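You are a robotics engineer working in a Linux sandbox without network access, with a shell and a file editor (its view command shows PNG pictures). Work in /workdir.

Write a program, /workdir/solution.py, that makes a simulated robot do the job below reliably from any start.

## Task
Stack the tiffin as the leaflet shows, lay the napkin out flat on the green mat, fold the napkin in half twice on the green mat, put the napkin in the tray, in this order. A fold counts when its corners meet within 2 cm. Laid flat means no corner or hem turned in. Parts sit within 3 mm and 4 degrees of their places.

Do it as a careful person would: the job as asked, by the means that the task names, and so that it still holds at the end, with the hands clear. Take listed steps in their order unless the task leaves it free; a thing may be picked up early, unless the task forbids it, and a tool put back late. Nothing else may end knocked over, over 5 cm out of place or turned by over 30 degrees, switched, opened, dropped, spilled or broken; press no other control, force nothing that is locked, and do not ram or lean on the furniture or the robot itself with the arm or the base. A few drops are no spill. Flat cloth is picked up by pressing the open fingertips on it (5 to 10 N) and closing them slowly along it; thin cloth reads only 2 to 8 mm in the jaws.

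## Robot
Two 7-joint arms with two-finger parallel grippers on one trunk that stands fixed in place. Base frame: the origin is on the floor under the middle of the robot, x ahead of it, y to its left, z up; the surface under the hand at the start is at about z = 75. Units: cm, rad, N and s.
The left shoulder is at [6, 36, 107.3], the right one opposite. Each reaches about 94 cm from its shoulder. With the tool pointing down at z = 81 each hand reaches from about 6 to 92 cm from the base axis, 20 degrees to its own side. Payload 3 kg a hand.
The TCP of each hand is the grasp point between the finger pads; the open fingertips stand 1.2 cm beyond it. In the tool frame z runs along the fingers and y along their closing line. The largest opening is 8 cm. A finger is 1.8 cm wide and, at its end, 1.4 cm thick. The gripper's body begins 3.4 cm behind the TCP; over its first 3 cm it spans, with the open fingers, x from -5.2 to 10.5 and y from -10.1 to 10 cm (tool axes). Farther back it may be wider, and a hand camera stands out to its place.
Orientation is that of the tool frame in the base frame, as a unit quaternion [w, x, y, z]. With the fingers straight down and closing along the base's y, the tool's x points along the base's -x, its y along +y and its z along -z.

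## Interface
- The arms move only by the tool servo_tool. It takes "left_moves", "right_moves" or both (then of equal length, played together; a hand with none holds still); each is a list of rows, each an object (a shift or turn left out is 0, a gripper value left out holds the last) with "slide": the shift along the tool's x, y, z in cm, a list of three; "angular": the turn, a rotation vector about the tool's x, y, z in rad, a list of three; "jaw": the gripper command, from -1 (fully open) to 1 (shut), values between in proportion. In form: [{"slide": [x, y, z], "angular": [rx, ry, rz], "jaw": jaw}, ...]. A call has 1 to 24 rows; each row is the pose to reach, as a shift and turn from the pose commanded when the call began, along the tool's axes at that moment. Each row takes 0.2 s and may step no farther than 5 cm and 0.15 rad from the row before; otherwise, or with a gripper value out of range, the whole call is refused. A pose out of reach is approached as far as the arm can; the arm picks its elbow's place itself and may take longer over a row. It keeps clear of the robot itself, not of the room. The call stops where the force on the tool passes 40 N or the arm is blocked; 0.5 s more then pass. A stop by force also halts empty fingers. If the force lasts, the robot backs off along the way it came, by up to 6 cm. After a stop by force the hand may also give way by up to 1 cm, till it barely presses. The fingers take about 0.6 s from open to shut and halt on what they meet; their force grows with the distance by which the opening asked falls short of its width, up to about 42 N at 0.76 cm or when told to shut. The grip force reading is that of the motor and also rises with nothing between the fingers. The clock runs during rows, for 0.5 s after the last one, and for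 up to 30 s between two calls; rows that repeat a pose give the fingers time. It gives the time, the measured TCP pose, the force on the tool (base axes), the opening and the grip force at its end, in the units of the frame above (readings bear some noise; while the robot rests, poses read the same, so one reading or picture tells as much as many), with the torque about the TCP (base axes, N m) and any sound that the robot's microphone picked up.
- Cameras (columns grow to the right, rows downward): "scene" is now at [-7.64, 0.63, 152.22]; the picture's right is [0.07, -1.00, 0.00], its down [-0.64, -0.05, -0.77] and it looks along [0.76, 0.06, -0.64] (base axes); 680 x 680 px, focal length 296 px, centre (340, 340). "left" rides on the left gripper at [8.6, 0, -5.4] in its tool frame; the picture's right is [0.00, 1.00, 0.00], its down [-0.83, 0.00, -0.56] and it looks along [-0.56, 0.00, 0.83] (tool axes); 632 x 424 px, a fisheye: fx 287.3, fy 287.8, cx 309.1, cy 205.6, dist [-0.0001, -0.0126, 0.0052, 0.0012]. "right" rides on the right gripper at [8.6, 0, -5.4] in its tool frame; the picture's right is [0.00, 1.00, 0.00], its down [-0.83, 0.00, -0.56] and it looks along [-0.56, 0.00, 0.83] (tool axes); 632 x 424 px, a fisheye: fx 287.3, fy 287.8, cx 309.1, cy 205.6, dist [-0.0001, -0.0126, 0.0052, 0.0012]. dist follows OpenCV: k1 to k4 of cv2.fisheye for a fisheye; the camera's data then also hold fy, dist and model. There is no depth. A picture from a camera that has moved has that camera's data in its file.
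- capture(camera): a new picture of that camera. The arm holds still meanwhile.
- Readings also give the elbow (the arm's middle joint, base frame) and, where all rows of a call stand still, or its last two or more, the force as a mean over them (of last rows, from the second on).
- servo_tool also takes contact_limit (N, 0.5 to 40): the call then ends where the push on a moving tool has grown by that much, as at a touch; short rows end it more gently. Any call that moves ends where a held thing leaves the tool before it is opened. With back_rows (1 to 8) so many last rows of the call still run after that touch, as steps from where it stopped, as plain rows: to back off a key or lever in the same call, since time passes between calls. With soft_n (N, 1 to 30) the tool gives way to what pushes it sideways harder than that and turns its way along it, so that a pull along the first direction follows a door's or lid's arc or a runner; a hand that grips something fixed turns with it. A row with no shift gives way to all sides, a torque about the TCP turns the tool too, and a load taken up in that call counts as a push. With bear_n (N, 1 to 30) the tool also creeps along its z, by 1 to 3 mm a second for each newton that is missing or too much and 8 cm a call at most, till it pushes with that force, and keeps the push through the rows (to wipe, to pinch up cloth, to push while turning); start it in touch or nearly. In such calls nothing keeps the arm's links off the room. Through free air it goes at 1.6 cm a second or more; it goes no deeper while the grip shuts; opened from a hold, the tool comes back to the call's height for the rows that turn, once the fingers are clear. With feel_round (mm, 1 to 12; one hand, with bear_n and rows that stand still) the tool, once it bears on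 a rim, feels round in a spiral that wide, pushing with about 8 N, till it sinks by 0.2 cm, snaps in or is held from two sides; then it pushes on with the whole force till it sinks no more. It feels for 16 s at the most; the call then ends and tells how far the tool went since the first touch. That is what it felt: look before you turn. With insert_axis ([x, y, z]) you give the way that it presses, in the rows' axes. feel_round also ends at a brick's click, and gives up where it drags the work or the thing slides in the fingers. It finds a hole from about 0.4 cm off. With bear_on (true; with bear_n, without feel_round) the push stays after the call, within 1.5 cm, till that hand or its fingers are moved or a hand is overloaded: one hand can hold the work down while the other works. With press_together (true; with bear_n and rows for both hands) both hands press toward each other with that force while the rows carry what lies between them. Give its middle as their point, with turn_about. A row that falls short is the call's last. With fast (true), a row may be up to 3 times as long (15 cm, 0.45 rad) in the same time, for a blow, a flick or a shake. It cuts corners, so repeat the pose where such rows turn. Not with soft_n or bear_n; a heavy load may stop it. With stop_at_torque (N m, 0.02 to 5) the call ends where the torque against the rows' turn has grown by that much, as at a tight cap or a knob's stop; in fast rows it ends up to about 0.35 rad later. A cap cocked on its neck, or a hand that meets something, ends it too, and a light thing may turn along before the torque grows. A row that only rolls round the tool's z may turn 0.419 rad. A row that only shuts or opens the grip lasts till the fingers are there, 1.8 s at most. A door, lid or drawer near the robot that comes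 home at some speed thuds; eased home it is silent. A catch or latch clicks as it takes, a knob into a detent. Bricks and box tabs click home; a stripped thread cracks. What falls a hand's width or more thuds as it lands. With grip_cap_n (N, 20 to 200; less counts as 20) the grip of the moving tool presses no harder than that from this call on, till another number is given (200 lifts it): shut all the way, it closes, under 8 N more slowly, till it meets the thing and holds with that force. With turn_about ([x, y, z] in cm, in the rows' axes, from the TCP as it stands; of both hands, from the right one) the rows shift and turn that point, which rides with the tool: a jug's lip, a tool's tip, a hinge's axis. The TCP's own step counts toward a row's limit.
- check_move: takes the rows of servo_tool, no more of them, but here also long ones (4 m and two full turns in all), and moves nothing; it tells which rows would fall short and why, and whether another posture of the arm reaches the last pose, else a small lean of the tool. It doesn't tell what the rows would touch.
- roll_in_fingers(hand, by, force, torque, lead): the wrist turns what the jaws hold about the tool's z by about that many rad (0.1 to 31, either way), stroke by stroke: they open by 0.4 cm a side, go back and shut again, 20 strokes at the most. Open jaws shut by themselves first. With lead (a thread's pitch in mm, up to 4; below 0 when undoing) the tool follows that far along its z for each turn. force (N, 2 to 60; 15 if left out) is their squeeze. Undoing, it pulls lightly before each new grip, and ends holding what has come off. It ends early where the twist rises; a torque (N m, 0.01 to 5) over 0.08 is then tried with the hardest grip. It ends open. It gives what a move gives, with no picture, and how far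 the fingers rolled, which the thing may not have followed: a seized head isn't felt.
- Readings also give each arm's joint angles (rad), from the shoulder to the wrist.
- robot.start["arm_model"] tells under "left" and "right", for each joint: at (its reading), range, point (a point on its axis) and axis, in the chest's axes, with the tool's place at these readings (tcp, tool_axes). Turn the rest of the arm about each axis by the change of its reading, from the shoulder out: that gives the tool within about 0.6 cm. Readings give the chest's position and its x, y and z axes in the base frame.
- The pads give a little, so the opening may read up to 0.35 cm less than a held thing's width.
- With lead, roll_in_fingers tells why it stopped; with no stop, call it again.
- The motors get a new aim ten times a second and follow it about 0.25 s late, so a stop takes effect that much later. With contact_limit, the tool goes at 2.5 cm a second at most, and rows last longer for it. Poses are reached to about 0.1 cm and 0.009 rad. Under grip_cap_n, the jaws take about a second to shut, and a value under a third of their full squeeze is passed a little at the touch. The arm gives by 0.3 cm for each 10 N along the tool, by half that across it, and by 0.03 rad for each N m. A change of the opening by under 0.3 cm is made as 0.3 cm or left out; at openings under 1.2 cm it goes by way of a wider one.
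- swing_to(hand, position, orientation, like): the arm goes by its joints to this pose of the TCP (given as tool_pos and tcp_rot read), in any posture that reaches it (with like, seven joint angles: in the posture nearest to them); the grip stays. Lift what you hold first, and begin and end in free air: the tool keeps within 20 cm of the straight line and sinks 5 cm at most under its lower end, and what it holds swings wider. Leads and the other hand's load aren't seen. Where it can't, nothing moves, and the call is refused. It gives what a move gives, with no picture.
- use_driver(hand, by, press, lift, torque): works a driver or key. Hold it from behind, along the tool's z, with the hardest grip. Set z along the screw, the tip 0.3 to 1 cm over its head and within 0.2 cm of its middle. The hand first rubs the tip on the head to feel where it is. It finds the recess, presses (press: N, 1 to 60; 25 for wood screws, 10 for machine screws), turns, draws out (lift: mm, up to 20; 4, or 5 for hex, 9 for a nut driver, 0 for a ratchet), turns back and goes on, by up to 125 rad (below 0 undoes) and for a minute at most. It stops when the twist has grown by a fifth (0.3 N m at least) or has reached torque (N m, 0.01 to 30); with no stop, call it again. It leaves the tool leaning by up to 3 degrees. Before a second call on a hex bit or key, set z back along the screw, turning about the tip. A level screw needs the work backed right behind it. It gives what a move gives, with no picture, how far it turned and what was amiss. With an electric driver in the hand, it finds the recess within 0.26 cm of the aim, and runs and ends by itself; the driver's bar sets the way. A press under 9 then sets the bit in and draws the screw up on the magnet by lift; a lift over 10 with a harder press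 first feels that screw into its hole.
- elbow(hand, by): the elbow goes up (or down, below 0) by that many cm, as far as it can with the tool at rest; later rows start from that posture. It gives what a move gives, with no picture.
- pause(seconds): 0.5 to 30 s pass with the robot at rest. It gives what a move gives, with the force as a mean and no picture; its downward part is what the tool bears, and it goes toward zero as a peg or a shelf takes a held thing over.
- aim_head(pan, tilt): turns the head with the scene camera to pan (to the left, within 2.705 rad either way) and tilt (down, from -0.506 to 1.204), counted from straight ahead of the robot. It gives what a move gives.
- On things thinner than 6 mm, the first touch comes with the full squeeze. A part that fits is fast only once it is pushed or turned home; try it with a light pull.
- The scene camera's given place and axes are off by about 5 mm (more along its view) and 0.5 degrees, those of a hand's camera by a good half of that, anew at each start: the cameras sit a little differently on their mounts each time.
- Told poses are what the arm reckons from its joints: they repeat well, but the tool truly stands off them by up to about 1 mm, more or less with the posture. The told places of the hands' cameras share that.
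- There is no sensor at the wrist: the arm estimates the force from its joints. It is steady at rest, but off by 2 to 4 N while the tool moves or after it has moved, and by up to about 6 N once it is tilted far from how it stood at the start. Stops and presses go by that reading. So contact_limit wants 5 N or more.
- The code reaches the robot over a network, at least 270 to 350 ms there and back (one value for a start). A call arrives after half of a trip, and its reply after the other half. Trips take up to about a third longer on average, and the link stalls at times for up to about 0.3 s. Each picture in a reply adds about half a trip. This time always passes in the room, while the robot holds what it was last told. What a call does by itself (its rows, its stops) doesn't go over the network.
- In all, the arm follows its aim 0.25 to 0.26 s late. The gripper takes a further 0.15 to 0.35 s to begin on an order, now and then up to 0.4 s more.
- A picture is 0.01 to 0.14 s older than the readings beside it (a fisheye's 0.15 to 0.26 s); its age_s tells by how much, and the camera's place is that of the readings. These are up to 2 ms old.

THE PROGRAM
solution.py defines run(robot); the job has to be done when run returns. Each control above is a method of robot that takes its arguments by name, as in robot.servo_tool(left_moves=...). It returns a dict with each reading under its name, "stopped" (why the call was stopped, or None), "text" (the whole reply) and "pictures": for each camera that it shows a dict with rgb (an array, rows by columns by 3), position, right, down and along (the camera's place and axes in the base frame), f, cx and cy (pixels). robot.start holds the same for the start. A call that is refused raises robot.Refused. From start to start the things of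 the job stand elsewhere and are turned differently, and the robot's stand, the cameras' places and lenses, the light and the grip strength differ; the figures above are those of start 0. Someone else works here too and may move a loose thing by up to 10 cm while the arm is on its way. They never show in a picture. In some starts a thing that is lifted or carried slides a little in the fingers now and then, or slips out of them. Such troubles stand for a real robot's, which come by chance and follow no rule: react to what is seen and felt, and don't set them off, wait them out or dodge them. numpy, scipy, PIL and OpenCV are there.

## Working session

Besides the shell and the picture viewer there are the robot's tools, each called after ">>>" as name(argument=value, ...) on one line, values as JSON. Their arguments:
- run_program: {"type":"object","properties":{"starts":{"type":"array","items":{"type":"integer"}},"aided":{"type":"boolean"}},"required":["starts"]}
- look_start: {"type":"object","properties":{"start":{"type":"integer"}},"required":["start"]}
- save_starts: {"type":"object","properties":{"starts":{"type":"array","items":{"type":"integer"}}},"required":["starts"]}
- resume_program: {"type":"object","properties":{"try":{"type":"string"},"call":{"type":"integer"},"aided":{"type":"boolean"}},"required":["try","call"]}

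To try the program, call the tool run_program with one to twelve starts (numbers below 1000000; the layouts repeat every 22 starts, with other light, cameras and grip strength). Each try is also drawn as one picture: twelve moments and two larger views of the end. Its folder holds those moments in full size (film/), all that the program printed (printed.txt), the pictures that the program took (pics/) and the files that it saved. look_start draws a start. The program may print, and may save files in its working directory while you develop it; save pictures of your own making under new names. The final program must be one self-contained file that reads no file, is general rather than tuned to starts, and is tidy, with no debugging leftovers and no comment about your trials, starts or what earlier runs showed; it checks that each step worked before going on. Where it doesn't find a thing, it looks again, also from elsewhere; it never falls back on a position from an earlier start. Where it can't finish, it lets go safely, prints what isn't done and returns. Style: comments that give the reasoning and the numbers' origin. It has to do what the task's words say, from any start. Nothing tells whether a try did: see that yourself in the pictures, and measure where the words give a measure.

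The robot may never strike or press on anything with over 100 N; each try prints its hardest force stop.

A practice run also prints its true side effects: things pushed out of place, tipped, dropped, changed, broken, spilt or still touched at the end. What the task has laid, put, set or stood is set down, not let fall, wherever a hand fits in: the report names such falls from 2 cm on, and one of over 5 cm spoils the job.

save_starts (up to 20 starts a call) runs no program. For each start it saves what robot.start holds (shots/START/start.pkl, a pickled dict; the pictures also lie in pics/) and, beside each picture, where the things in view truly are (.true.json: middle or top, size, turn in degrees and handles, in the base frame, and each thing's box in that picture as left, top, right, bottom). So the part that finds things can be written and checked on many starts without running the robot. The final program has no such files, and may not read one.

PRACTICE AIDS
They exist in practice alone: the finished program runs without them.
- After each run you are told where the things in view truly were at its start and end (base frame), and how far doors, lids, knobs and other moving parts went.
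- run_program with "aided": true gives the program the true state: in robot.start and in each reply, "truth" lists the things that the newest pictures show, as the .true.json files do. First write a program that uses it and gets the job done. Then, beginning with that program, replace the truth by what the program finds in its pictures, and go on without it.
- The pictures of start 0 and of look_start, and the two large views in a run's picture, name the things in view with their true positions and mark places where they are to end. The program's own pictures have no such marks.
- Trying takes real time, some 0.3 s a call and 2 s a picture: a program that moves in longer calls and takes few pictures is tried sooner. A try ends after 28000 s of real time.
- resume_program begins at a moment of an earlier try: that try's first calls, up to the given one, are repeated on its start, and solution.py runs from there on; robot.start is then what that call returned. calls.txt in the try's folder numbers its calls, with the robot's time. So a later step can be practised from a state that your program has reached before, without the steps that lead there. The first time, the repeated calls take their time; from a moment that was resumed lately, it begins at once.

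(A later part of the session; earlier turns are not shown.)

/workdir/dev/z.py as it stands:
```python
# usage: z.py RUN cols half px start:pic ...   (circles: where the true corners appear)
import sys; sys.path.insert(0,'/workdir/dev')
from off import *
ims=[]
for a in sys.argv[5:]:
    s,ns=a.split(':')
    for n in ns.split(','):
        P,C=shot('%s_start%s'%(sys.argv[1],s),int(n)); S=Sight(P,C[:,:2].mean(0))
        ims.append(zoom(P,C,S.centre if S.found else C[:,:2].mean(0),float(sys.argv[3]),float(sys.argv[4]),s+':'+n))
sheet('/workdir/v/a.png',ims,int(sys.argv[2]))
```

```bash
cd /workdir; for s in 91 98 100 94; do echo == $s; grep -v "^mat\|VARIANT" runs/068_start$s/log.txt | sed -E 's/ +/ /g; s/ sides.*//' | cut -c1-170 | awk '/pic1[1-9]|pic2[0-3]|^tip|^second|gather|tight|lay|!!/' | head -42; done
```

```text
== 91
 pic11 r t56 83.0,-24.0,0.1 88.5,-30.9,-0.1 91.6,-40.3,-0.1 76.7,-33.1,-0.1 open 0.26 top 5.5
tip right ([ 74.8 -34.02] [-0.94 0.35] 0.72) (([ 74.8 -34.02] 0.72) ([ 83.14 -24.24] 0.79) ([ 87.66 -24.32] 0.71) ([ 81.66 -44.2 ] 0.36) ([ 91.08 -40.17] 0.57))
 . gather True (8.01 0.21)
 pic12 l t87 62.0,5.2,0.5 71.8,1.1,0.4 57.4,-8.7,0.1 46.4,-10.4,2.2 open 0.4 top 4.3
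tips 286.02 ((2.84 0.5) (26.58 0.36) (29.41 0.94) (23.27 0.83))
second ([61.62 4.82] [0.14 0.99] 0.83) [60.74 2.28 76.55 0.77 0. 0. ] 4.5
 . gather True (0.23 0.21)
tight 21.23 23.63 (3.0 -3.3 -0.6) (-0.6 0.4 1.4)
 . lay True (0.23 0.21)
 pic13 r t137 76.2,15.0,2.1 69.5,19.8,0.1 63.7,6.2,0.7 72.8,-7.1,1.9 open 0.32 top 4.8
tips 199.09 ((23.25 0.0) (10.12 0.41) (1.83 0.38) (9.49 0.4) (11.12 0.44) (13.0 0.73))
 pic14 r t156 76.6,15.5,1.4 69.5,19.8,0.1 63.8,6.3,0.5 72.8,-7.0,1.9 open 0.34 top 3.0
 pic15 r t159 76.6,15.5,1.4 69.5,19.8,0.1 63.8,6.3,0.5 72.8,-7.0,1.9 open 0.34 top 3.0
tip right ([64.02 6.04] [-0.98 0.21] 0.74) (([64.02 6.04] 0.74) ([69.7 19.23] 0.53) ([64.39 14.5 ] 0.47) ([72.16 -9.82] 0.0) ([78.39 15.77] 0.0))
 . gather True (4.52 0.21)
 pic16 l t190 65.4,3.6,0.1 63.2,2.4,2.4 45.6,-10.9,3.4 55.9,-6.8,1.6 open 0.29 top 3.5
tips 197.07 ((1.08 0.35) (5.45 0.39) (14.71 0.0) (18.48 0.0) (28.31 0.79) (25.71 0.0))
second ([68.38 4.32] [0.93 0.36] 0.79) [65.33 4.57 76.55 0.59 0. 0. ] 4.45
 . gather True (0.31 0.21)
tight 25.84 30.06 (1.1 -0.8 -0.3) (0.8 -0.3 1.7)
 . lay True (0.21 0.21)
 pic17 r t240 73.8,10.1,1.6 74.1,5.6,1.3 76.4,-14.9,0.1 58.6,0.8,0.1 open 0.37 top 4.0
tips 229.83 ((21.39 0.0) (27.2 0.19) (3.43 0.0) (18.13 0.0))
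 pic18 r t259 75.3,11.3,0.7 74.4,5.7,0.6 76.4,-14.9,0.1 58.6,0.8,0.1 open 0.39 top 2.9
tip right ([75.66 14.29] [-0.35 0.94] 0.49) (([75.66 14.29] 0.49) ([79.36 12.61] 0.32) ([ 76.15 -14.61] 0.23) ([58.42 -0.58] 0.0) ([60.33 3.04] 0.0))
 . gather True (4.5 0.26)
 pic19 l t299 45.3,-11.1,3.4 52.4,-4.9,0.2 65.1,10.9,0.1 63.2,-3.6,0.8 open 0.37 top 4.8
tips 246.93 ((1.62 -0.01) (25.0 0.85) (29.88 0.55))
second ([69.31 -6.22] [ 0.87 -0.49] 0.85) [66.62 -5.11 76.55 0.21 0. 0. ] 4.5
 . gather True (0.34 0.26)
tight 22.95 24.73 (0.2 -0.4 0.6) (-1.8 0.3 -0.4)
 . lay True (0.31 0.23)
 pic20 r t348 72.4,-10.2,3.0 61.8,-6.2,1.8 63.4,18.1,0.3 73.4,10.3,1.1 open 0.53 top 4.0
tips 347.26 ((23.3 0.0) (24.23 0.0) (11.05 0.72) (1.96 0.0) (13.11 0.77))
 pic21 r t367 72.4,-10.2,3.0 61.8,-6.2,1.8 63.3,18.0,0.4 73.7,10.2,1.1 open 0.58 top 3.3
 pic22 r t369 72.4,-10.2,3.0 61.8,-6.2,1.8 63.3,18.0,0.4 73.7,10.2,1.1 open 0.58 top 3.3
== 98
 pic11 r t54 83.0,-24.0,0.1 88.5,-30.8,-0.1 91.6,-40.3,-0.1 76.8,-33.1,-0.1 open 0.26 top 5.5
tip right ([ 74.84 -33.96] [-0.93 0.37] 0.72) (([ 74.84 -33.96] 0.72) ([ 83.19 -24.22] 0.78) ([ 87.84 -24.57] 0.71) ([ 91.04 -40.24] 0.58) ([ 81.48 -44.19] 0.31) ([ 89.17
 . gather True (8.0 0.23)
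 pic12 l t86 63.4,2.7,0.2 71.8,0.8,0.4 58.1,-6.8,0.1 46.2,-10.6,2.4 open 0.37 top 4.5
tips 266.18 ((23.09 0.35) (27.15 0.15) (29.28 0.92) (16.92 0.25) (2.55 0.13))
second ([71.36 0.85] [0.79 0.62] 0.92) [70.98 -4.01 76.55 0.44 0. 0. ] 4.5
 . gather True (0.16 0.23)
tight 26.99 29.94 (-1.1 -1.7 1.3) (-1.3 1.1 0.7)
 . lay True (0.16 0.2)
 pic13 r t135 58.3,3.1,0.1 74.8,15.4,0.3 57.5,-5.4,0.5 72.3,-13.2,0.1 open 0.47 top 4.1
tips 314.23 ((25.22 0.9) (29.28 0.56) (23.81 0.32) (2.76 0.0) (19.42 0.95))
second ([57.72 -5.32] [-0.99 -0.16] 0.9) [60.32 -4.51 76.55 0.79 0. 0. ] 4.5
 . gather True (0.16 0.2)
tight 23.04 24.84 (-1.1 -6.0 0.1) (-1.3 3.3 1.2)
 . lay True (0.16 0.2)
 pic14 r t193 78.9,-7.7,0.5 72.2,13.5,1.1 75.1,-12.4,1.2 54.7,-9.7,1.0 open 0.46 top 2.8
tip right ([ 77.49 -12.42] [ 0.67 -0.74] 0.76) (([ 77.49 -12.42] 0.76) ([72.96 13.81] 0.36) ([54.52 -8.37] 0.0))
 . gather True (3.47 0.23)
 pic15 l t222 66.1,10.1,0.1 64.0,2.0,1.8 44.9,-11.6,4.6 58.3,-3.1,0.0 open 0.34 top 4.6
tips 218.64 ((22.28 0.3) (29.76 0.0) (23.75 0.48) (10.13 0.0) (5.5 0.0) (1.38 0.0))
second ([57.66 8.76] [-0.73 0.69] 0.48) [58.23 5.58 76.55 1.02 0. 0. ] 4.5
 . gather True (0.2 0.23)
tight 21.98 27.08 (-0.7 -4.9 -0.4) (0.0 3.7 0.5)
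 . lay True (0.2 0.23)
 pic16 r t272 72.5,15.9,0.5 68.0,2.8,1.3 74.6,-12.3,2.7 58.8,2.7,0.9 open 0.46 top 3.6
tips 305.41 ((24.68 0.39) (20.06 0.0) (9.61 0.0) (0.29 0.0) (5.47 0.39) (7.35 0.35) (19.03 0.85))
 pic17 r t290 72.6,15.8,0.5 68.0,2.8,1.3 74.4,-12.4,2.7 58.8,2.7,0.9 open 0.47 top 3.3
 pic18 r t293 72.6,15.8,0.5 68.0,2.8,1.3 74.4,-12.4,2.7 58.8,2.7,0.9 open 0.47 top 3.3
tip right ([58.82 3.04] [-1. 0.02] 0.78) (([58.82 3.04] 0.78) ([71.19 18.67] 0.51) ([76.48 18.4 ] 0.57) ([78.7 15.56] 0.42) ([ 75.29 -12.69] 0.08) ([77.45 -4.35] 0.0))
 . gather True (4.49 0.2)
 pic19 l t323 58.8,3.7,0.1 72.5,-3.9,0.1 51.8,-3.5,0.1 44.6,-11.3,3.2 open 0.49 top 4.5
tips 337.34 ((4.64 0.34) (16.83 0.28) (22.2 0.41) (26.33 0.65) (22.57 0.66) (15.84 0.0) (0.95 0.0))
second ([58.45 6.64] [-0.1 1. ] 0.66) [58.02 3.94 76.55 0.92 0. 0. ] 4.5
 . gather True (0.2 0.2)
tight 20.68 22.46 (-1.6 -4.2 -0.6) (0.2 4.4 0.8)
 . lay True (0.2 0.2)
 pic20 r t374 75.2,12.2,1.7 59.0,18.2,0.9 53.2,-6.9,1.3 73.6,-8.5,0.8 open 0.73 top 5.6
tips 508.39 ((29.3 0.73) (23.92 0.45) (9.59 0.68) (1.74 0.38) (17.14 0.71))
 pic21 r t391 74.8,13.1,0.1 59.1,18.2,0.9 53.2,-6.9,1.3 73.5,-8.5,0.8 open 0.77 top 2.5
 pic22 r t393 74.8,13.1,0.1 59.1,18.2,0.9 53.2,-6.9,1.3 73.5,-8.5,0.8 open 0.77 top 2.5
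== 100
 pic11 r t56 83.0,-14.0,0.1 88.5,-20.9,-0.1 91.6,-30.3,-0.1 76.7,-23.1,-0.1 open 0.26 top 5.5
tip right ([ 74.94 -23.79] [-0.92 0.39] 0.75) (([ 74.94 -23.79] 0.75) ([ 83.21 -14.15] 0.81) ([ 87.99 -14.55] 0.66) ([ 91.17 -30.19] 0.57) ([ 82.03 -34.21] 0.31) ([ 89.4 
 . gather True (8.01 0.21)
 pic12 l t88 49.4,14.9,0.3 64.9,10.0,0.3 47.8,2.1,-0.1 38.8,-0.6,2.2 open 0.41 top 4.6
tips 294.2 ((2.63 0.29) (3.99 0.0) (26.52 0.24) (29.49 0.86) (20.09 0.87))
second ([64.6 10.04] [0.85 0.52] 0.86) [63.71 5.97 76.55 0.4 0. 0. ] 4.5
 . gather True (0.18 0.21)
tight 27.22 29.81 (0.5 -1.5 -0.1) (0.8 1.5 0.1)
 . lay True (0.18 0.21)
 pic13 r t138 59.5,11.7,0.8 75.0,25.4,0.2 58.8,3.9,1.5 72.5,-2.8,0.1 open 0.48 top 4.4
tips 296.22 ((24.6 0.88) (29.81 0.37) (7.82 0.0) (5.58 0.22) (18.8 0.79))
second ([59.27 4.04] [-0.98 -0.2 ] 0.88) [61.48 5.29 76.55 0.85 0. 0. ] 4.5
 . gather True (0.18 0.21)
tight 22.5 23.96 (0.8 -4.1 -0.7) (-0.2 3.8 -0.1)
 . lay True (0.18 0.21)
 pic14 l t198 81.6,2.9,0.1 72.7,23.8,0.1 79.6,2.0,1.1 62.2,-0.7,1.7 open 0.43 top 3.5
tip right ([59.84 -1.53] [-0.75 -0.66] 0.0) (([59.84 -1.53] 0.0) ([81.4 3.96] 0.61) ([79.06 0.45] 0.34) ([73.44 23.54] 0.0) ([63.02 5.63] 0.0))
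 . gather True (8.01 0.36)
 pic15 l t236 54.0,3.6,3.4 55.1,18.7,0.1 53.7,4.0,0.1 37.7,-1.4,2.3 open 0.35 top 5.4
tips 225.14 ((0.43 0.0) (17.87 0.0) (26.53 0.53) (23.72 0.32))
second ([54.69 18.56] [0.81 0.59] 0.53) [51.43 18.2 76.55 0.86 0. 0. ] 4.5
 !! 251.0 ['stopped in row 15 (left hand): the force on the tool passed its limit at 40 N (the readings are from after the stop); the commanded pose is now the measured o
 . gather True (0.18 0.21)
tight 24.16 29.91 (0.6 -1.2 -0.3) (1.9 1.2 -0.2)
 . lay True (0.18 0.21)
 pic16 r t290 56.3,10.5,0.5 76.3,24.4,0.0 63.3,4.1,2.0 74.3,-3.1,0.5 open 0.43 top 3.2
tips 270.45 ((27.39 0.0) (25.37 0.4) (9.67 0.0) (5.91 0.59) (22.3 0.9))
second ([56.65 10.67] [-0.98 0.2 ] 0.9) [59.58 10.51 76.55 0.56 0. 0. ] 4.5
 . gather True (0.18 0.21)
tight 20.22 21.19 (0.4 -3.3 -1.3) (-0.1 3.6 0.9)
 . lay True (0.18 0.21)
 pic17 l t349 78.2,0.0,0.3 76.5,25.1,0.7 53.9,25.8,2.0 53.2,2.0,2.0 open 0.88 top 2.3
 !! 366.4 ['stopped in row 16 (left hand): the force on the tool passed its limit at 40 N (the readings are from after the stop); the commanded pose is now the measured o
 . gather True (0.21 0.21)
 @ gather
 pic18 r t369 78.1,-0.3,0.2 76.4,25.1,0.7 57.6,25.3,1.5 53.9,2.0,1.2 open 0.77 top 2.1
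tight 19.89 21.07 (0.6 -2.4 -0.8) (0.2 3.0 0.4)
 . lay True (0.21 0.21)
 @ lay
 pic19 r t387 52.3,-2.9,0.2 51.0,23.5,0.1 73.6,24.1,2.6 72.8,-0.5,2.1 open 0.82 top 3.0
 pic20 r t395 53.2,-3.0,0.2 51.8,23.6,0.1 78.4,23.7,0.1 78.8,-0.7,1.2 open 0.9 top 1.8
 pic21 l t434 53.3,-3.0,0.2 51.9,23.6,0.1 78.7,24.0,0.1 79.0,-1.5,0.9 open 0.95 top 1.3
== 94
 pic11 r t57 83.0,-14.0,0.1 88.5,-20.8,-0.1 91.6,-30.3,-0.1 76.8,-23.1,-0.1 open 0.26 top 5.5
tip right ([ 75.11 -23.68] [-0.91 0.42] 0.74) (([ 75.11 -23.68] 0.74) ([ 83.42 -14.17] 0.75) ([ 88.12 -14.66] 0.67) ([ 91.25 -30.04] 0.55) ([ 81.77 -34.17] 0.32))
 . gather True (8.0 0.7)
 pic12 l t93 55.4,9.3,0.1 65.3,9.7,0.1 49.1,4.3,-0.1 38.3,0.2,1.2 open 0.37 top 4.3
tips 253.29 ((1.42 0.29) (6.64 0.75) (13.56 0.67) (20.41 0.66) (28.03 0.63) (29.77 0.71) (23.08 0.73) (17.34 0.57))
second ([54.72 13.93] [-0.03 1. ] 0.73) [54.12 10.98 76.55 0.72 0. 0. ] 4.5
 . gather True (0.27 0.21)
tight 21.27 23.34 (-1.2 -0.3 -1.0) (0.0 1.6 0.9)
 . lay True (0.27 0.21)
 pic13 r t143 75.5,22.6,1.5 61.3,27.8,0.1 54.8,1.7,0.1 73.0,1.2,0.6 open 0.65 top 5.2
tips 422.07 ((29.04 0.91) (23.99 0.75) (7.63 0.33) (3.88 0.0) (14.61 0.76))
 pic14 l t162 76.0,23.6,0.2 61.3,27.9,0.1 54.8,1.7,0.1 74.8,0.8,1.0 open 0.77 top 2.3
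 pic15 l t165 76.0,23.6,0.2 61.3,27.9,0.1 54.8,1.7,0.1 74.8,0.8,1.0 open 0.77 top 2.3
 pic16 l t168 76.0,23.6,0.2 61.3,27.9,0.1 54.8,1.7,0.1 74.8,0.8,1.0 open 0.77 top 2.3
tip right ([55.34 1.86] [-0.81 -0.59] 0.93) (([55.34 1.86] 0.93) ([61.64 27.69] 0.87) ([80.12 24.18] 0.44) ([77.16 -1.67] 0.2))
 . gather True (7.96 0.18)
 pic17 l t207 58.5,22.6,0.7 54.7,9.5,0.1 37.1,-1.7,3.0 58.1,6.2,0.7 open 0.44 top 4.4
tips 299.7 ((23.39 0.39) (32.07 0.43) (31.09 0.6) (1.45 0.0))
second ([59.73 5.8 ] [ 0.82 -0.57] 0.39) [56.74 7.25 76.55 0.31 0. 0. ] 4.5
 . gather True (0.4 0.18)
tight 21.46 23.1 (0.2 1.4 -0.1) (-1.8 0.2 -0.5)
 . lay True (0.38 0.18)
 pic18 r t257 58.9,31.9,-0.1 75.6,20.9,0.1 75.2,-1.0,0.1 75.9,23.3,1.0 open 0.4 top 4.3
tips 200.7 ((23.82 0.21) (7.67 0.81) (4.45 0.56) (18.74 0.0))
 pic19 l t275 58.9,31.9,-0.1 75.9,20.9,0.0 75.2,-1.0,0.1 76.9,23.3,0.5 open 0.41 top 3.6
 pic20 l t279 58.9,31.9,-0.1 75.9,20.9,0.0 75.2,-1.0,0.1 76.9,23.3,0.5 open 0.41 top 3.6
tip right ([73.76 -1.26] [-0.11 -0.99] 0.19) (([59.92 32.16] 0.0) ([73.76 -1.26] 0.19) ([77.67 25.04] 0.28))
 . gather True (7.96 0.49)
 pic21 l t315 51.6,18.4,0.4 50.3,10.4,1.6 38.7,-0.6,3.6 50.6,12.9,1.5 open 0.26 top 4.9
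tips 143.01 ((0.16 0.42) (10.96 0.0) (21.41 0.0) (23.52 0.0))
second ([50.74 17.93] [-0.15 0.99] 0.0) [50.71 15.04 76.55 0.97 0. 0. ] 4.5
 . gather True (0.23 0.23)
tight 21.73 25.71 (-0.9 -1.5 -0.5) (0.0 2.0 0.1)
 . lay True (0.23 0.23)
 pic22 r t367 73.9,25.8,0.1 55.8,5.8,0.1 78.2,-1.2,0.1 70.5,19.6,0.9 open 0.48 top 3.5
tips 290.72 ((25.69 0.93) (24.38 0.0) (8.0 0.67) (8.73 0.71) (7.41 0.16) (5.84 0.49))
second ([56.13 5.83] [-0.96 -0.28] 0.93) [58.05 7.27 76.55 0.71 0. 0. ] 4.5
 . gather True (0.23 0.23)
tight 23.3 24.19 (-0.3 -2.1 -1.4) (-1.4 4.6 -1.0)
 . lay True (0.23 0.23)
 pic23 l t426 78.8,21.8,0.1 77.0,-2.4,1.5 53.5,6.3,1.8 71.0,24.4,1.2 open 0.62 top 2.8
```

```bash
cd /workdir; rm -f v/a.png; python3 dev/z.py 068 6 22 6 91:11,12,13,14,15,16,17,18,19,20,21 98:12,13,14,15,16,17,18,19,20,21 100:12,13,14,15,16,17,21 94:14,15,16,17,18,19,20,21 2>&1 | tail -3
```

```text
(no output)
```

View /workdir/v/a.png

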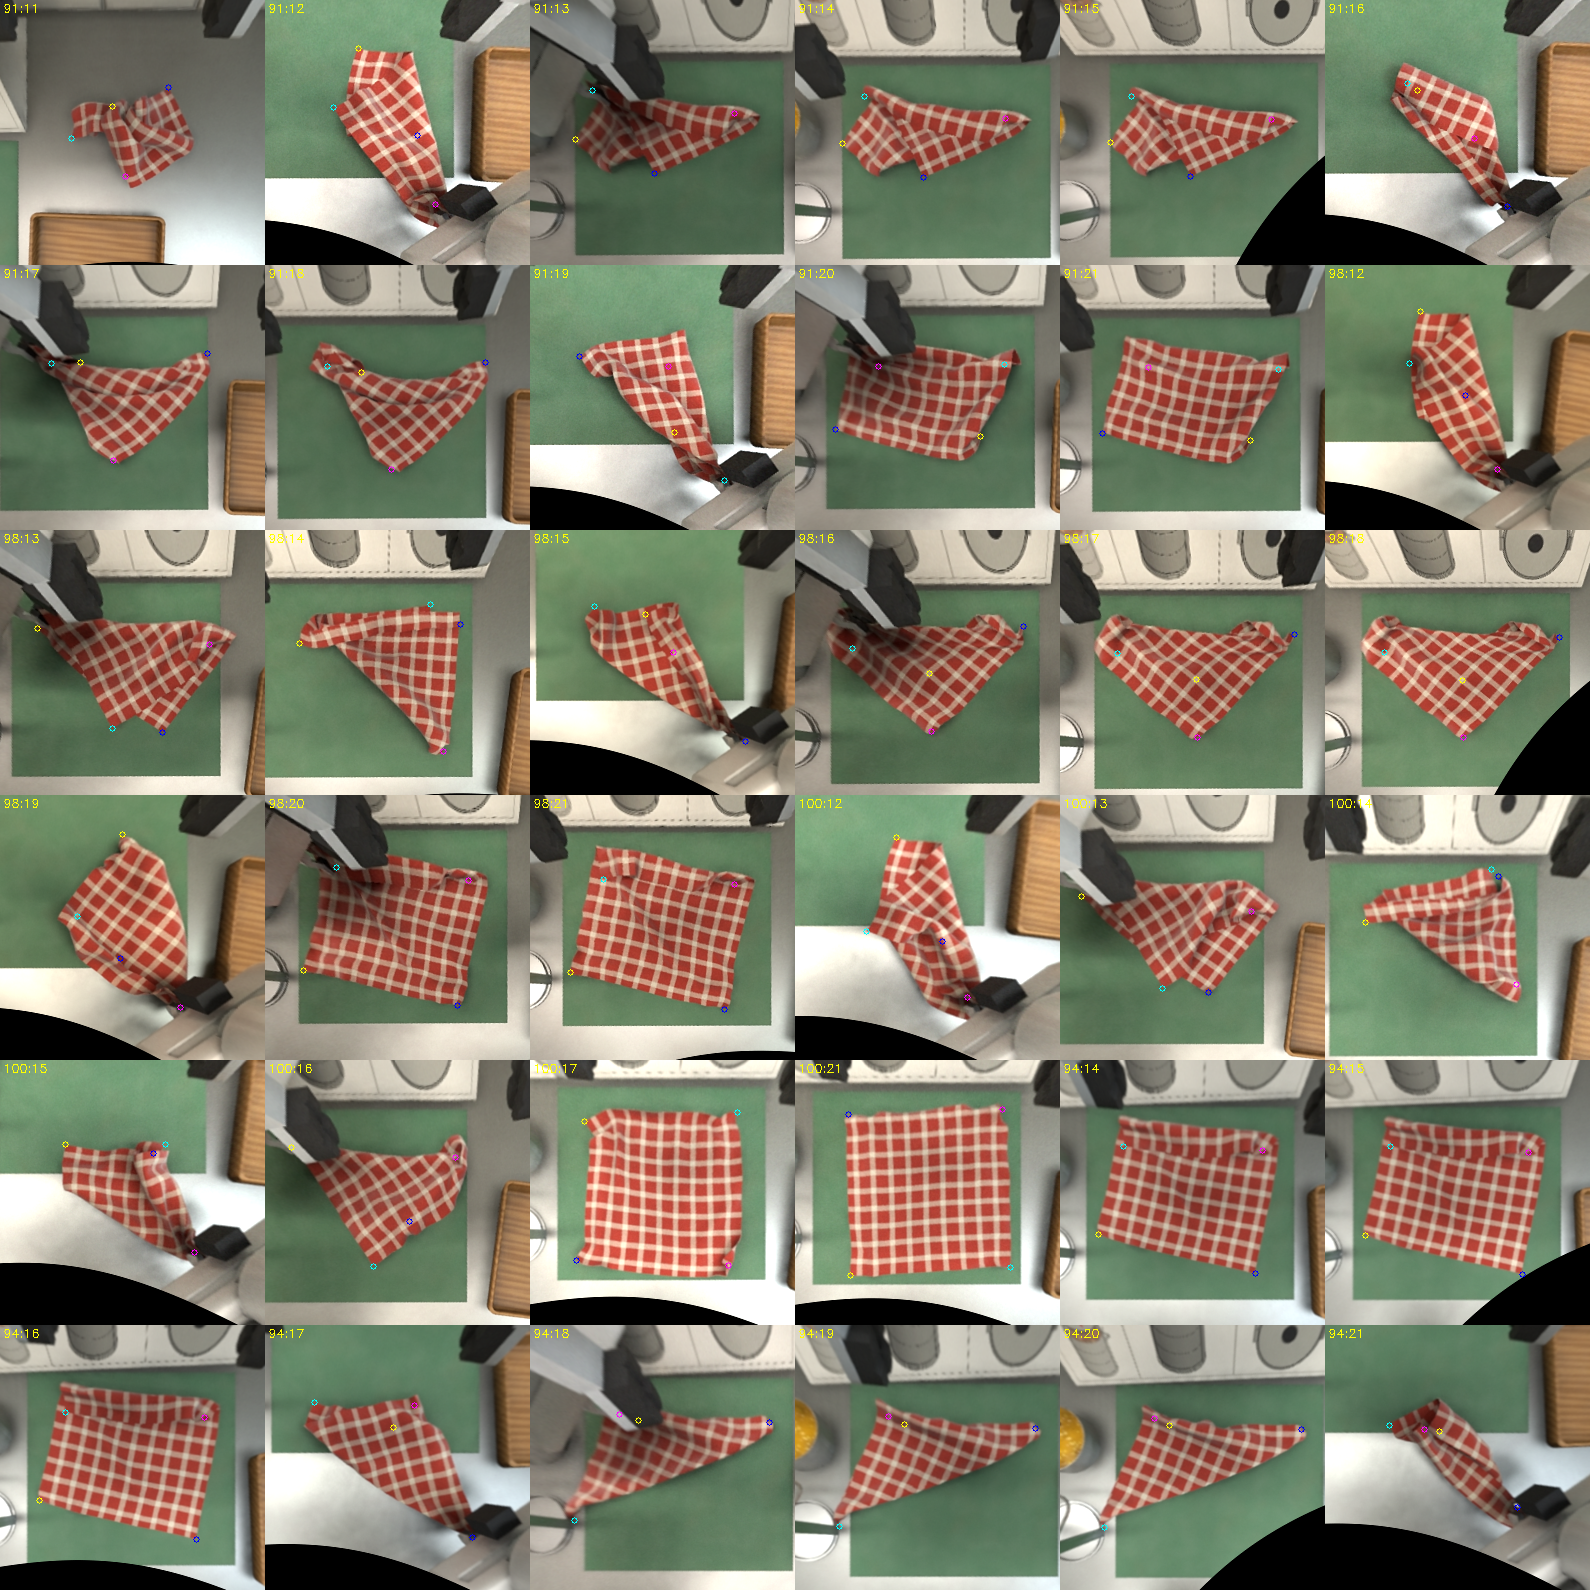

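```bash
cd /workdir; cat dev/ed.py; grep -n "def bounding_box" -A12 src/*.py; grep -n "def view_pose" -A14 src/*.py; grep -n "def stretch" -A8 src/*.py; cat dev/mockbase.py dev/m2.py dev/m3.py
```

```text
def sub(f, a, b):
    f = '/workdir/' + f
    s = open(f).read(); assert s.count(a) == 1, (f, a, s.count(a)); open(f, 'w').write(s.replace(a, b))
def block(f, start, end, text):
    f = '/workdir/' + f
    s = open(f).read(); a = s.index(start); b = s.index(end, a + 1) if end else len(s)
    open(f, 'w').write(s[:a] + text + s[b:])
G, H, F, D = 'src/g_cloth.py', 'src/h_napkin.py', 'src/f_sight.py', 'src/d_cell.py'
src/b_camera.py:171:def bounding_box(points):
src/b_camera.py-172-    """Centre, turn (within 45 degrees of the base's axes) and size of the smallest box round the points."""
src/b_camera.py-173-    turn = nearest_turn(math.radians(cv2.minAreaRect(points.astype(np.float32))[2]), 0, PI / 2)
src/b_camera.py-174-    axes = np.array([heading(turn), across(heading(turn))])
src/b_camera.py-175-    low, high = (points @ axes.T).min(0), (points @ axes.T).max(0)
src/b_camera.py-176-    return (low + high) / 2 @ axes, turn, high - low
src/b_camera.py-177-
src/b_camera.py-178-
src/b_camera.py-179-def mat_edge_pixels(picture, mat):
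src/b_camera.py-180-    """For each of the mat's four sides, the pixels where its green gives way to the table."""
src/b_camera.py-181-    found = []
src/b_camera.py-182-    steps = np.linspace(-1.2, 1.2, 49)
src/b_camera.py-183-    for side in range(4):
src/b_camera.py:24:def view_pose(hand, target, height, turn=0.0, back=0.0):
src/b_camera.py-25-    """A pose with the camera `height` over the table and `back` short of the target, or as near as it gets.
src/b_camera.py-26-
src/b_camera.py-27-    The fingers hide what lies over 15 degrees ahead of the camera's axis, so it aims 10 degrees beyond.
src/b_camera.py-28-    """
src/b_camera.py-29-    yaw = azimuth(hand, target) + turn
src/b_camera.py-30-    for back in np.arange(back, 45.0):
src/b_camera.py-31-        p = pose((0, 0), 0, yaw, heading(yaw) * (math.atan2(back, height) + 0.17 - CAMERA_TILT))
src/b_camera.py-32-        p[:3] = np.r_[target[:2] - back * heading(yaw), TABLE + height] - tool_axes(p) @ CAMERA
src/b_camera.py-33-        if stretch(hand, p) < 69.5:
src/b_camera.py-34-            break
src/b_camera.py-35-    return p
src/b_camera.py-36-
src/b_camera.py-37-
src/b_camera.py-38-class Plan:
src/b_camera.py:9:def stretch(hand, p):
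src/b_camera.py-10-    """Distance from shoulder to wrist, which is 71.9 for a straight arm.
src/b_camera.py-11-
src/b_camera.py-12-    By the arm model the wrist lies 21 cm behind the TCP and 8.8 cm off the tool's axis.
src/b_camera.py-13-    """
src/b_camera.py-14-    fingers = tool_axes(p)[:, 2]
src/b_camera.py-15-    d = p[:3] - 21.0 * fingers - SHOULDER[hand]
src/b_camera.py-16-    along = d @ fingers
src/b_camera.py-17-    return math.hypot(along, math.sqrt(max(d @ d - along ** 2, 0.0)) - 8.8)
"""dry run of the napkin code: ideal arms, painted pictures"""
exec(open('/workdir/dev/off.py').read())
SHAKE = True; START = 0
class Mock:
    def __init__(s, y0):
        s.y0 = y0; s.P = {h: np.array([58., 30 * SIDE[h], 105]) for h in HANDS}; s.R = {h: np.diag([-1., 1, -1]) for h in HANDS}; s.w = {h: 8. for h in HANDS}
        s.t = 0; s.start = s.reply(); s.poly = np.array([(83,-24),(87.7,-24),(89,-30),(91.6,-40.3),(82,-44.5),(75,-34),(83,-29)]) + (0, y0 - 2.5); s.cell = None; s.square = (np.zeros(2), 0.3); s.worst = {}
    def reply(s, stopped=None):
        r = {'stopped': stopped, 'text': '', 'time_s': s.t}
        for h in HANDS:
            q = Rotation.from_matrix(s.R[h]).as_quat(); r[h + '_tool_pos'] = s.P[h].copy(); r[h + '_tcp_rot'] = [q[3], *q[:3]]; r[h + '_gripper_width'] = s.w[h]; r[h + '_wrist_force'] = 0; r[h + '_joint angles'] = [0, 0, 0, 2, 0, 1, 0]
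        return r
    def servo_tool(s, contact_limit=None, bear_n=None, fast=False, **m):
        stop = None; paths = {}
        for h in HANDS:
            rows = m.get(h + '_moves')
            if not rows: continue
            assert 1 <= len(rows) <= 24
            P0, R0 = s.P[h], s.R[h]; s.t += 0.2 * len(rows) / len(m) + 0.8 / len(m)
            for r in rows:
                P = P0 + R0 @ r['slide']; R = R0 @ Rotation.from_rotvec(r['angular']).as_matrix()
                assert dist(P, s.P[h]) <= (15 if fast else 5) and np.linalg.norm(Rotation.from_matrix(s.R[h].T @ R).as_rotvec()) <= 0.15, (h, P, s.P[h])
                s.P[h], s.R[h] = P, R
                if 'jaw' in r: s.w[h] = max(4 * (1 - r['jaw']), 0.2)
                q = Rotation.from_matrix(R).as_quat(); p = pose_from(P, [q[3], *q[:3]], s.cell.arms.at[h][3])
                if s.cell.obstacles:
                    for k, v, bad in (('stretch', stretch(h, p), lambda v: v > 71), ('clear', -s.cell.clearance(p, s.w[h]), lambda v: v > -0.3), ('wrist', SIDE[h] * (p[3] - azimuth(h, p)), lambda v: v > 2.1)):
                        key = (s.stage, h, k)
                        if bad(v) and v > s.worst.get(key, (-99,))[0]: s.worst[key] = (round(v, 2), p.round(2))
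                if contact_limit and P[2] < 76.5: stop = 'touch'; break
                if contact_limit and P[2] > 90 and dist(s.P['left'], s.P['right']) > 23: stop = 'touch'; break
                paths.setdefault(h, []).append((p, s.w[h]))
        n = max([len(v) for v in paths.values()] + [0])
        for i in range(n):
            pp = {h: paths[h][min(i, len(paths[h]) - 1)] if h in paths else (pose_from(s.P[h], s.reply()[h + '_tcp_rot'], 0), 0) for h in HANDS}
            if dist(pp['left'][0][:3], pp['right'][0][:3]) < 40:
                mi, ha = hand_boxes(pp['left'][1]); pts = np.concatenate([a + b * box_points(*[(-1, 1)] * 3, (5, 5, 5)) for a, b in zip(mi, ha)]); pts = pp['left'][0][:3] + pts @ tool_axes(pp['left'][0]).T
                mi, ha = hand_boxes(pp['right'][1]); g = np.linalg.norm(np.maximum(np.abs(((pts - pp['right'][0][:3]) @ tool_axes(pp['right'][0]))[:, None] - mi) - ha, 0), axis=-1).min()
                key = (s.stage, 'hands')
                if g < 3.5 and -g > s.worst.get(key, (-99,))[0]: s.worst[key] = (round(-g, 2), pp['left'][0].round(2), pp['right'][0].round(2))
        return s.reply(stop)
    def capture(s, camera):
        c, n = math.cos(CAMERA_TILT), math.sin(CAMERA_TILT); C = s.R[camera] @ np.array([[0, 1, 0], [-c, 0, -n], [-n, 0, c]]).T
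        d = dict(position=s.P[camera] + s.R[camera] @ CAMERA, right=C[:, 0], down=C[:, 1], along=C[:, 2], f=287.3, fy=287.8, cx=309.1, cy=205.6, dist=np.zeros(4), rgb=np.full((424, 632, 3), 150, np.uint8))
        p = Picture(d, s.cell.arms.at[camera], 8, np.zeros(6))
        def paint(poly, z, col):
            pts = np.concatenate([np.linspace(a, b, 30) for a, b in zip(poly, np.roll(poly, -1, 0))]); cv2.fillPoly(d['rgb'], [(p.project(lifted(pts, z)) * 16).astype(np.int32)], col, shift=4)
        paint(turned(lifted(rect(-10.5, 10.5, -10.5, 10.5), 0), -0.3)[:, :2] + (57, s.y0 - 33), TRAY_RIM, (160, 120, 80)); keep = d['rgb'].copy(); paint(s.poly, 75.4, (170, 60, 55)); mask = (d['rgb'] != keep).any(-1)
        o, a = s.square
        for k in range(-3, 13):
            for r in (rect(1 + 2.92 * k, 1.9 + 2.92 * k, -9, 36), rect(-9, 36, 1 + 2.92 * k, 1.9 + 2.92 * k)): paint(turned(lifted(r, 0), a)[:, :2] + o, 75.4, (190, 150, 140))
        d['rgb'][~mask] = keep[~mask]
        return {'pictures': {camera: d}}
rect = lambda a, b, c, d: np.array([(a, c), (b, c), (b, d), (a, d)], float)

import builtins; _print = builtins.print
def sq(x, y, a, far=27.2, near=0): return turned(lifted(rect(near, far, 0, 27.2), 0), a)[:, :2] + (x, y), (np.array([x, y]), a)
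def setup(y0):
    m = Mock(y0); cell = m.cell = Cell(m); cell.mat = np.array([66.55, y0, 0, 32.4, 34.8]); m.stage = 'start'
    leaflet = box_points((0, 0), (-23, 23), (0, 27), count=(1, 24, 14)); leaflet[:, 0] = 16.6 + 0.6 * leaflet[:, 2]; cell.obstacles['leaflet'] = leaflet + (66.55, y0, 75)
    t = Tiffin(cell); t.axis = cell.mat[:2] + (-8.5, 24.5); t.bail = 0.0; t.count = 4; t.note_obstacles()
    n = Napkin(cell); n.place = cell.mat[:2].copy()
    return m, cell, n
exec(open('/workdir/dev/mockbase.py').read())
print = lambda *a: None
for y0 in (2.5, -7.5, 12.5, 22.5):
    m, cell, n = setup(y0)
    m.poly, m.square = sq(52.5, y0 - 14, -0.15, 24)
    n.find_tray()
    m.poly, m.square = sq(51.2, y0 - 15.1, 0); s = n.look(); Q = Square(s)
    m.stage = 'home'; _print('home', n.turn_over(s)); n.fingers.put_down()
    m.stage = 'fold1'; m.poly = rect(64.7, 78.0, n.lane - 13.6, n.lane + 13.6); strip = n.fold_across(Q)
    m.stage = 'fold2'; m.poly = rect(64.7, 78.0, n.lane - 13.6, n.lane - 0.6); q = n.fold_along(strip); _print(q is not None)
    m.stage = 'tray'; _print(n.put_in_tray(q))
    _print(y0, 't', round(m.t))
    for k, v in m.worst.items(): _print('   ', k, v)
    m.worst = {}; m.stage = 'open'; m.poly = np.array([(83,-24),(87.7,-24),(89,-30),(91.6,-40.3),(82,-44.5),(75,-34),(83,-29)]) + (0, y0 - 2.5); n.place = m.poly.mean(0); s = n.look()
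    n.take_corner(s); n.trail(); hold = cell.arms.at['right'][:2]; spot = hold + heading(0.6) * 24
    n.fingers.gather({'left': paired('left', spot, CLOTH, heading(0.7 + PI / 2), 5.4)}, 5.4, {'left': np.zeros(2)}); n.release(n.lay_by_two(n.mat[0] + 5.5, 22.7), 3.0); n.fingers.put_down()
    for k, v in m.worst.items(): _print('   ', k, v)
exec(open('/workdir/dev/mockbase.py').read())
import time
for L in range(22):
    o = {}
    for f in ('scene', 'left', 'right'):
        for t in json.load(open(f'/workdir/shots/{L}/pics/000_{f}.true.json'))['things']: o[t['name']] = t
    mat = o['green mat']; y0 = mat.get('centre', mat.get('top'))[1]; tr = o['tray']; c = tr.get('centre', tr.get('top'))
    turn = [v for k, v in tr.items() if 'turn' in k or 'yaw' in k][0]
    m, cell, n = setup(y0)
    n.tray = np.array(c[:2]), nearest_turn(math.radians(turn), 0, PI / 2)
    rim = box_points((-10.2, 10.2), (-10.2, 10.2), (TRAY_RIM, TRAY_RIM), (15, 15, 1)); rim = rim[np.abs(rim[:, :2]).max(1) > 10]
    cell.obstacles['tray'] = turned(rim, n.tray[1]) + lifted(n.tray[0], 0.0)
    t0 = time.time(); p = n.tow_plan(np.array([71.3, n.lane - 0.6]), LEFT)
    print(L, y0, n.tray[0], round(n.tray[1], 2), p and (p[0], len(p[1]), 'skew %.2f' % nearest_turn(p[1][-1][3] - n.tray[1], 0, PI / 2), 'lean %.2f' % max(np.linalg.norm(x[4:]) for x in p[1])), round(time.time() - t0, 1))
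```

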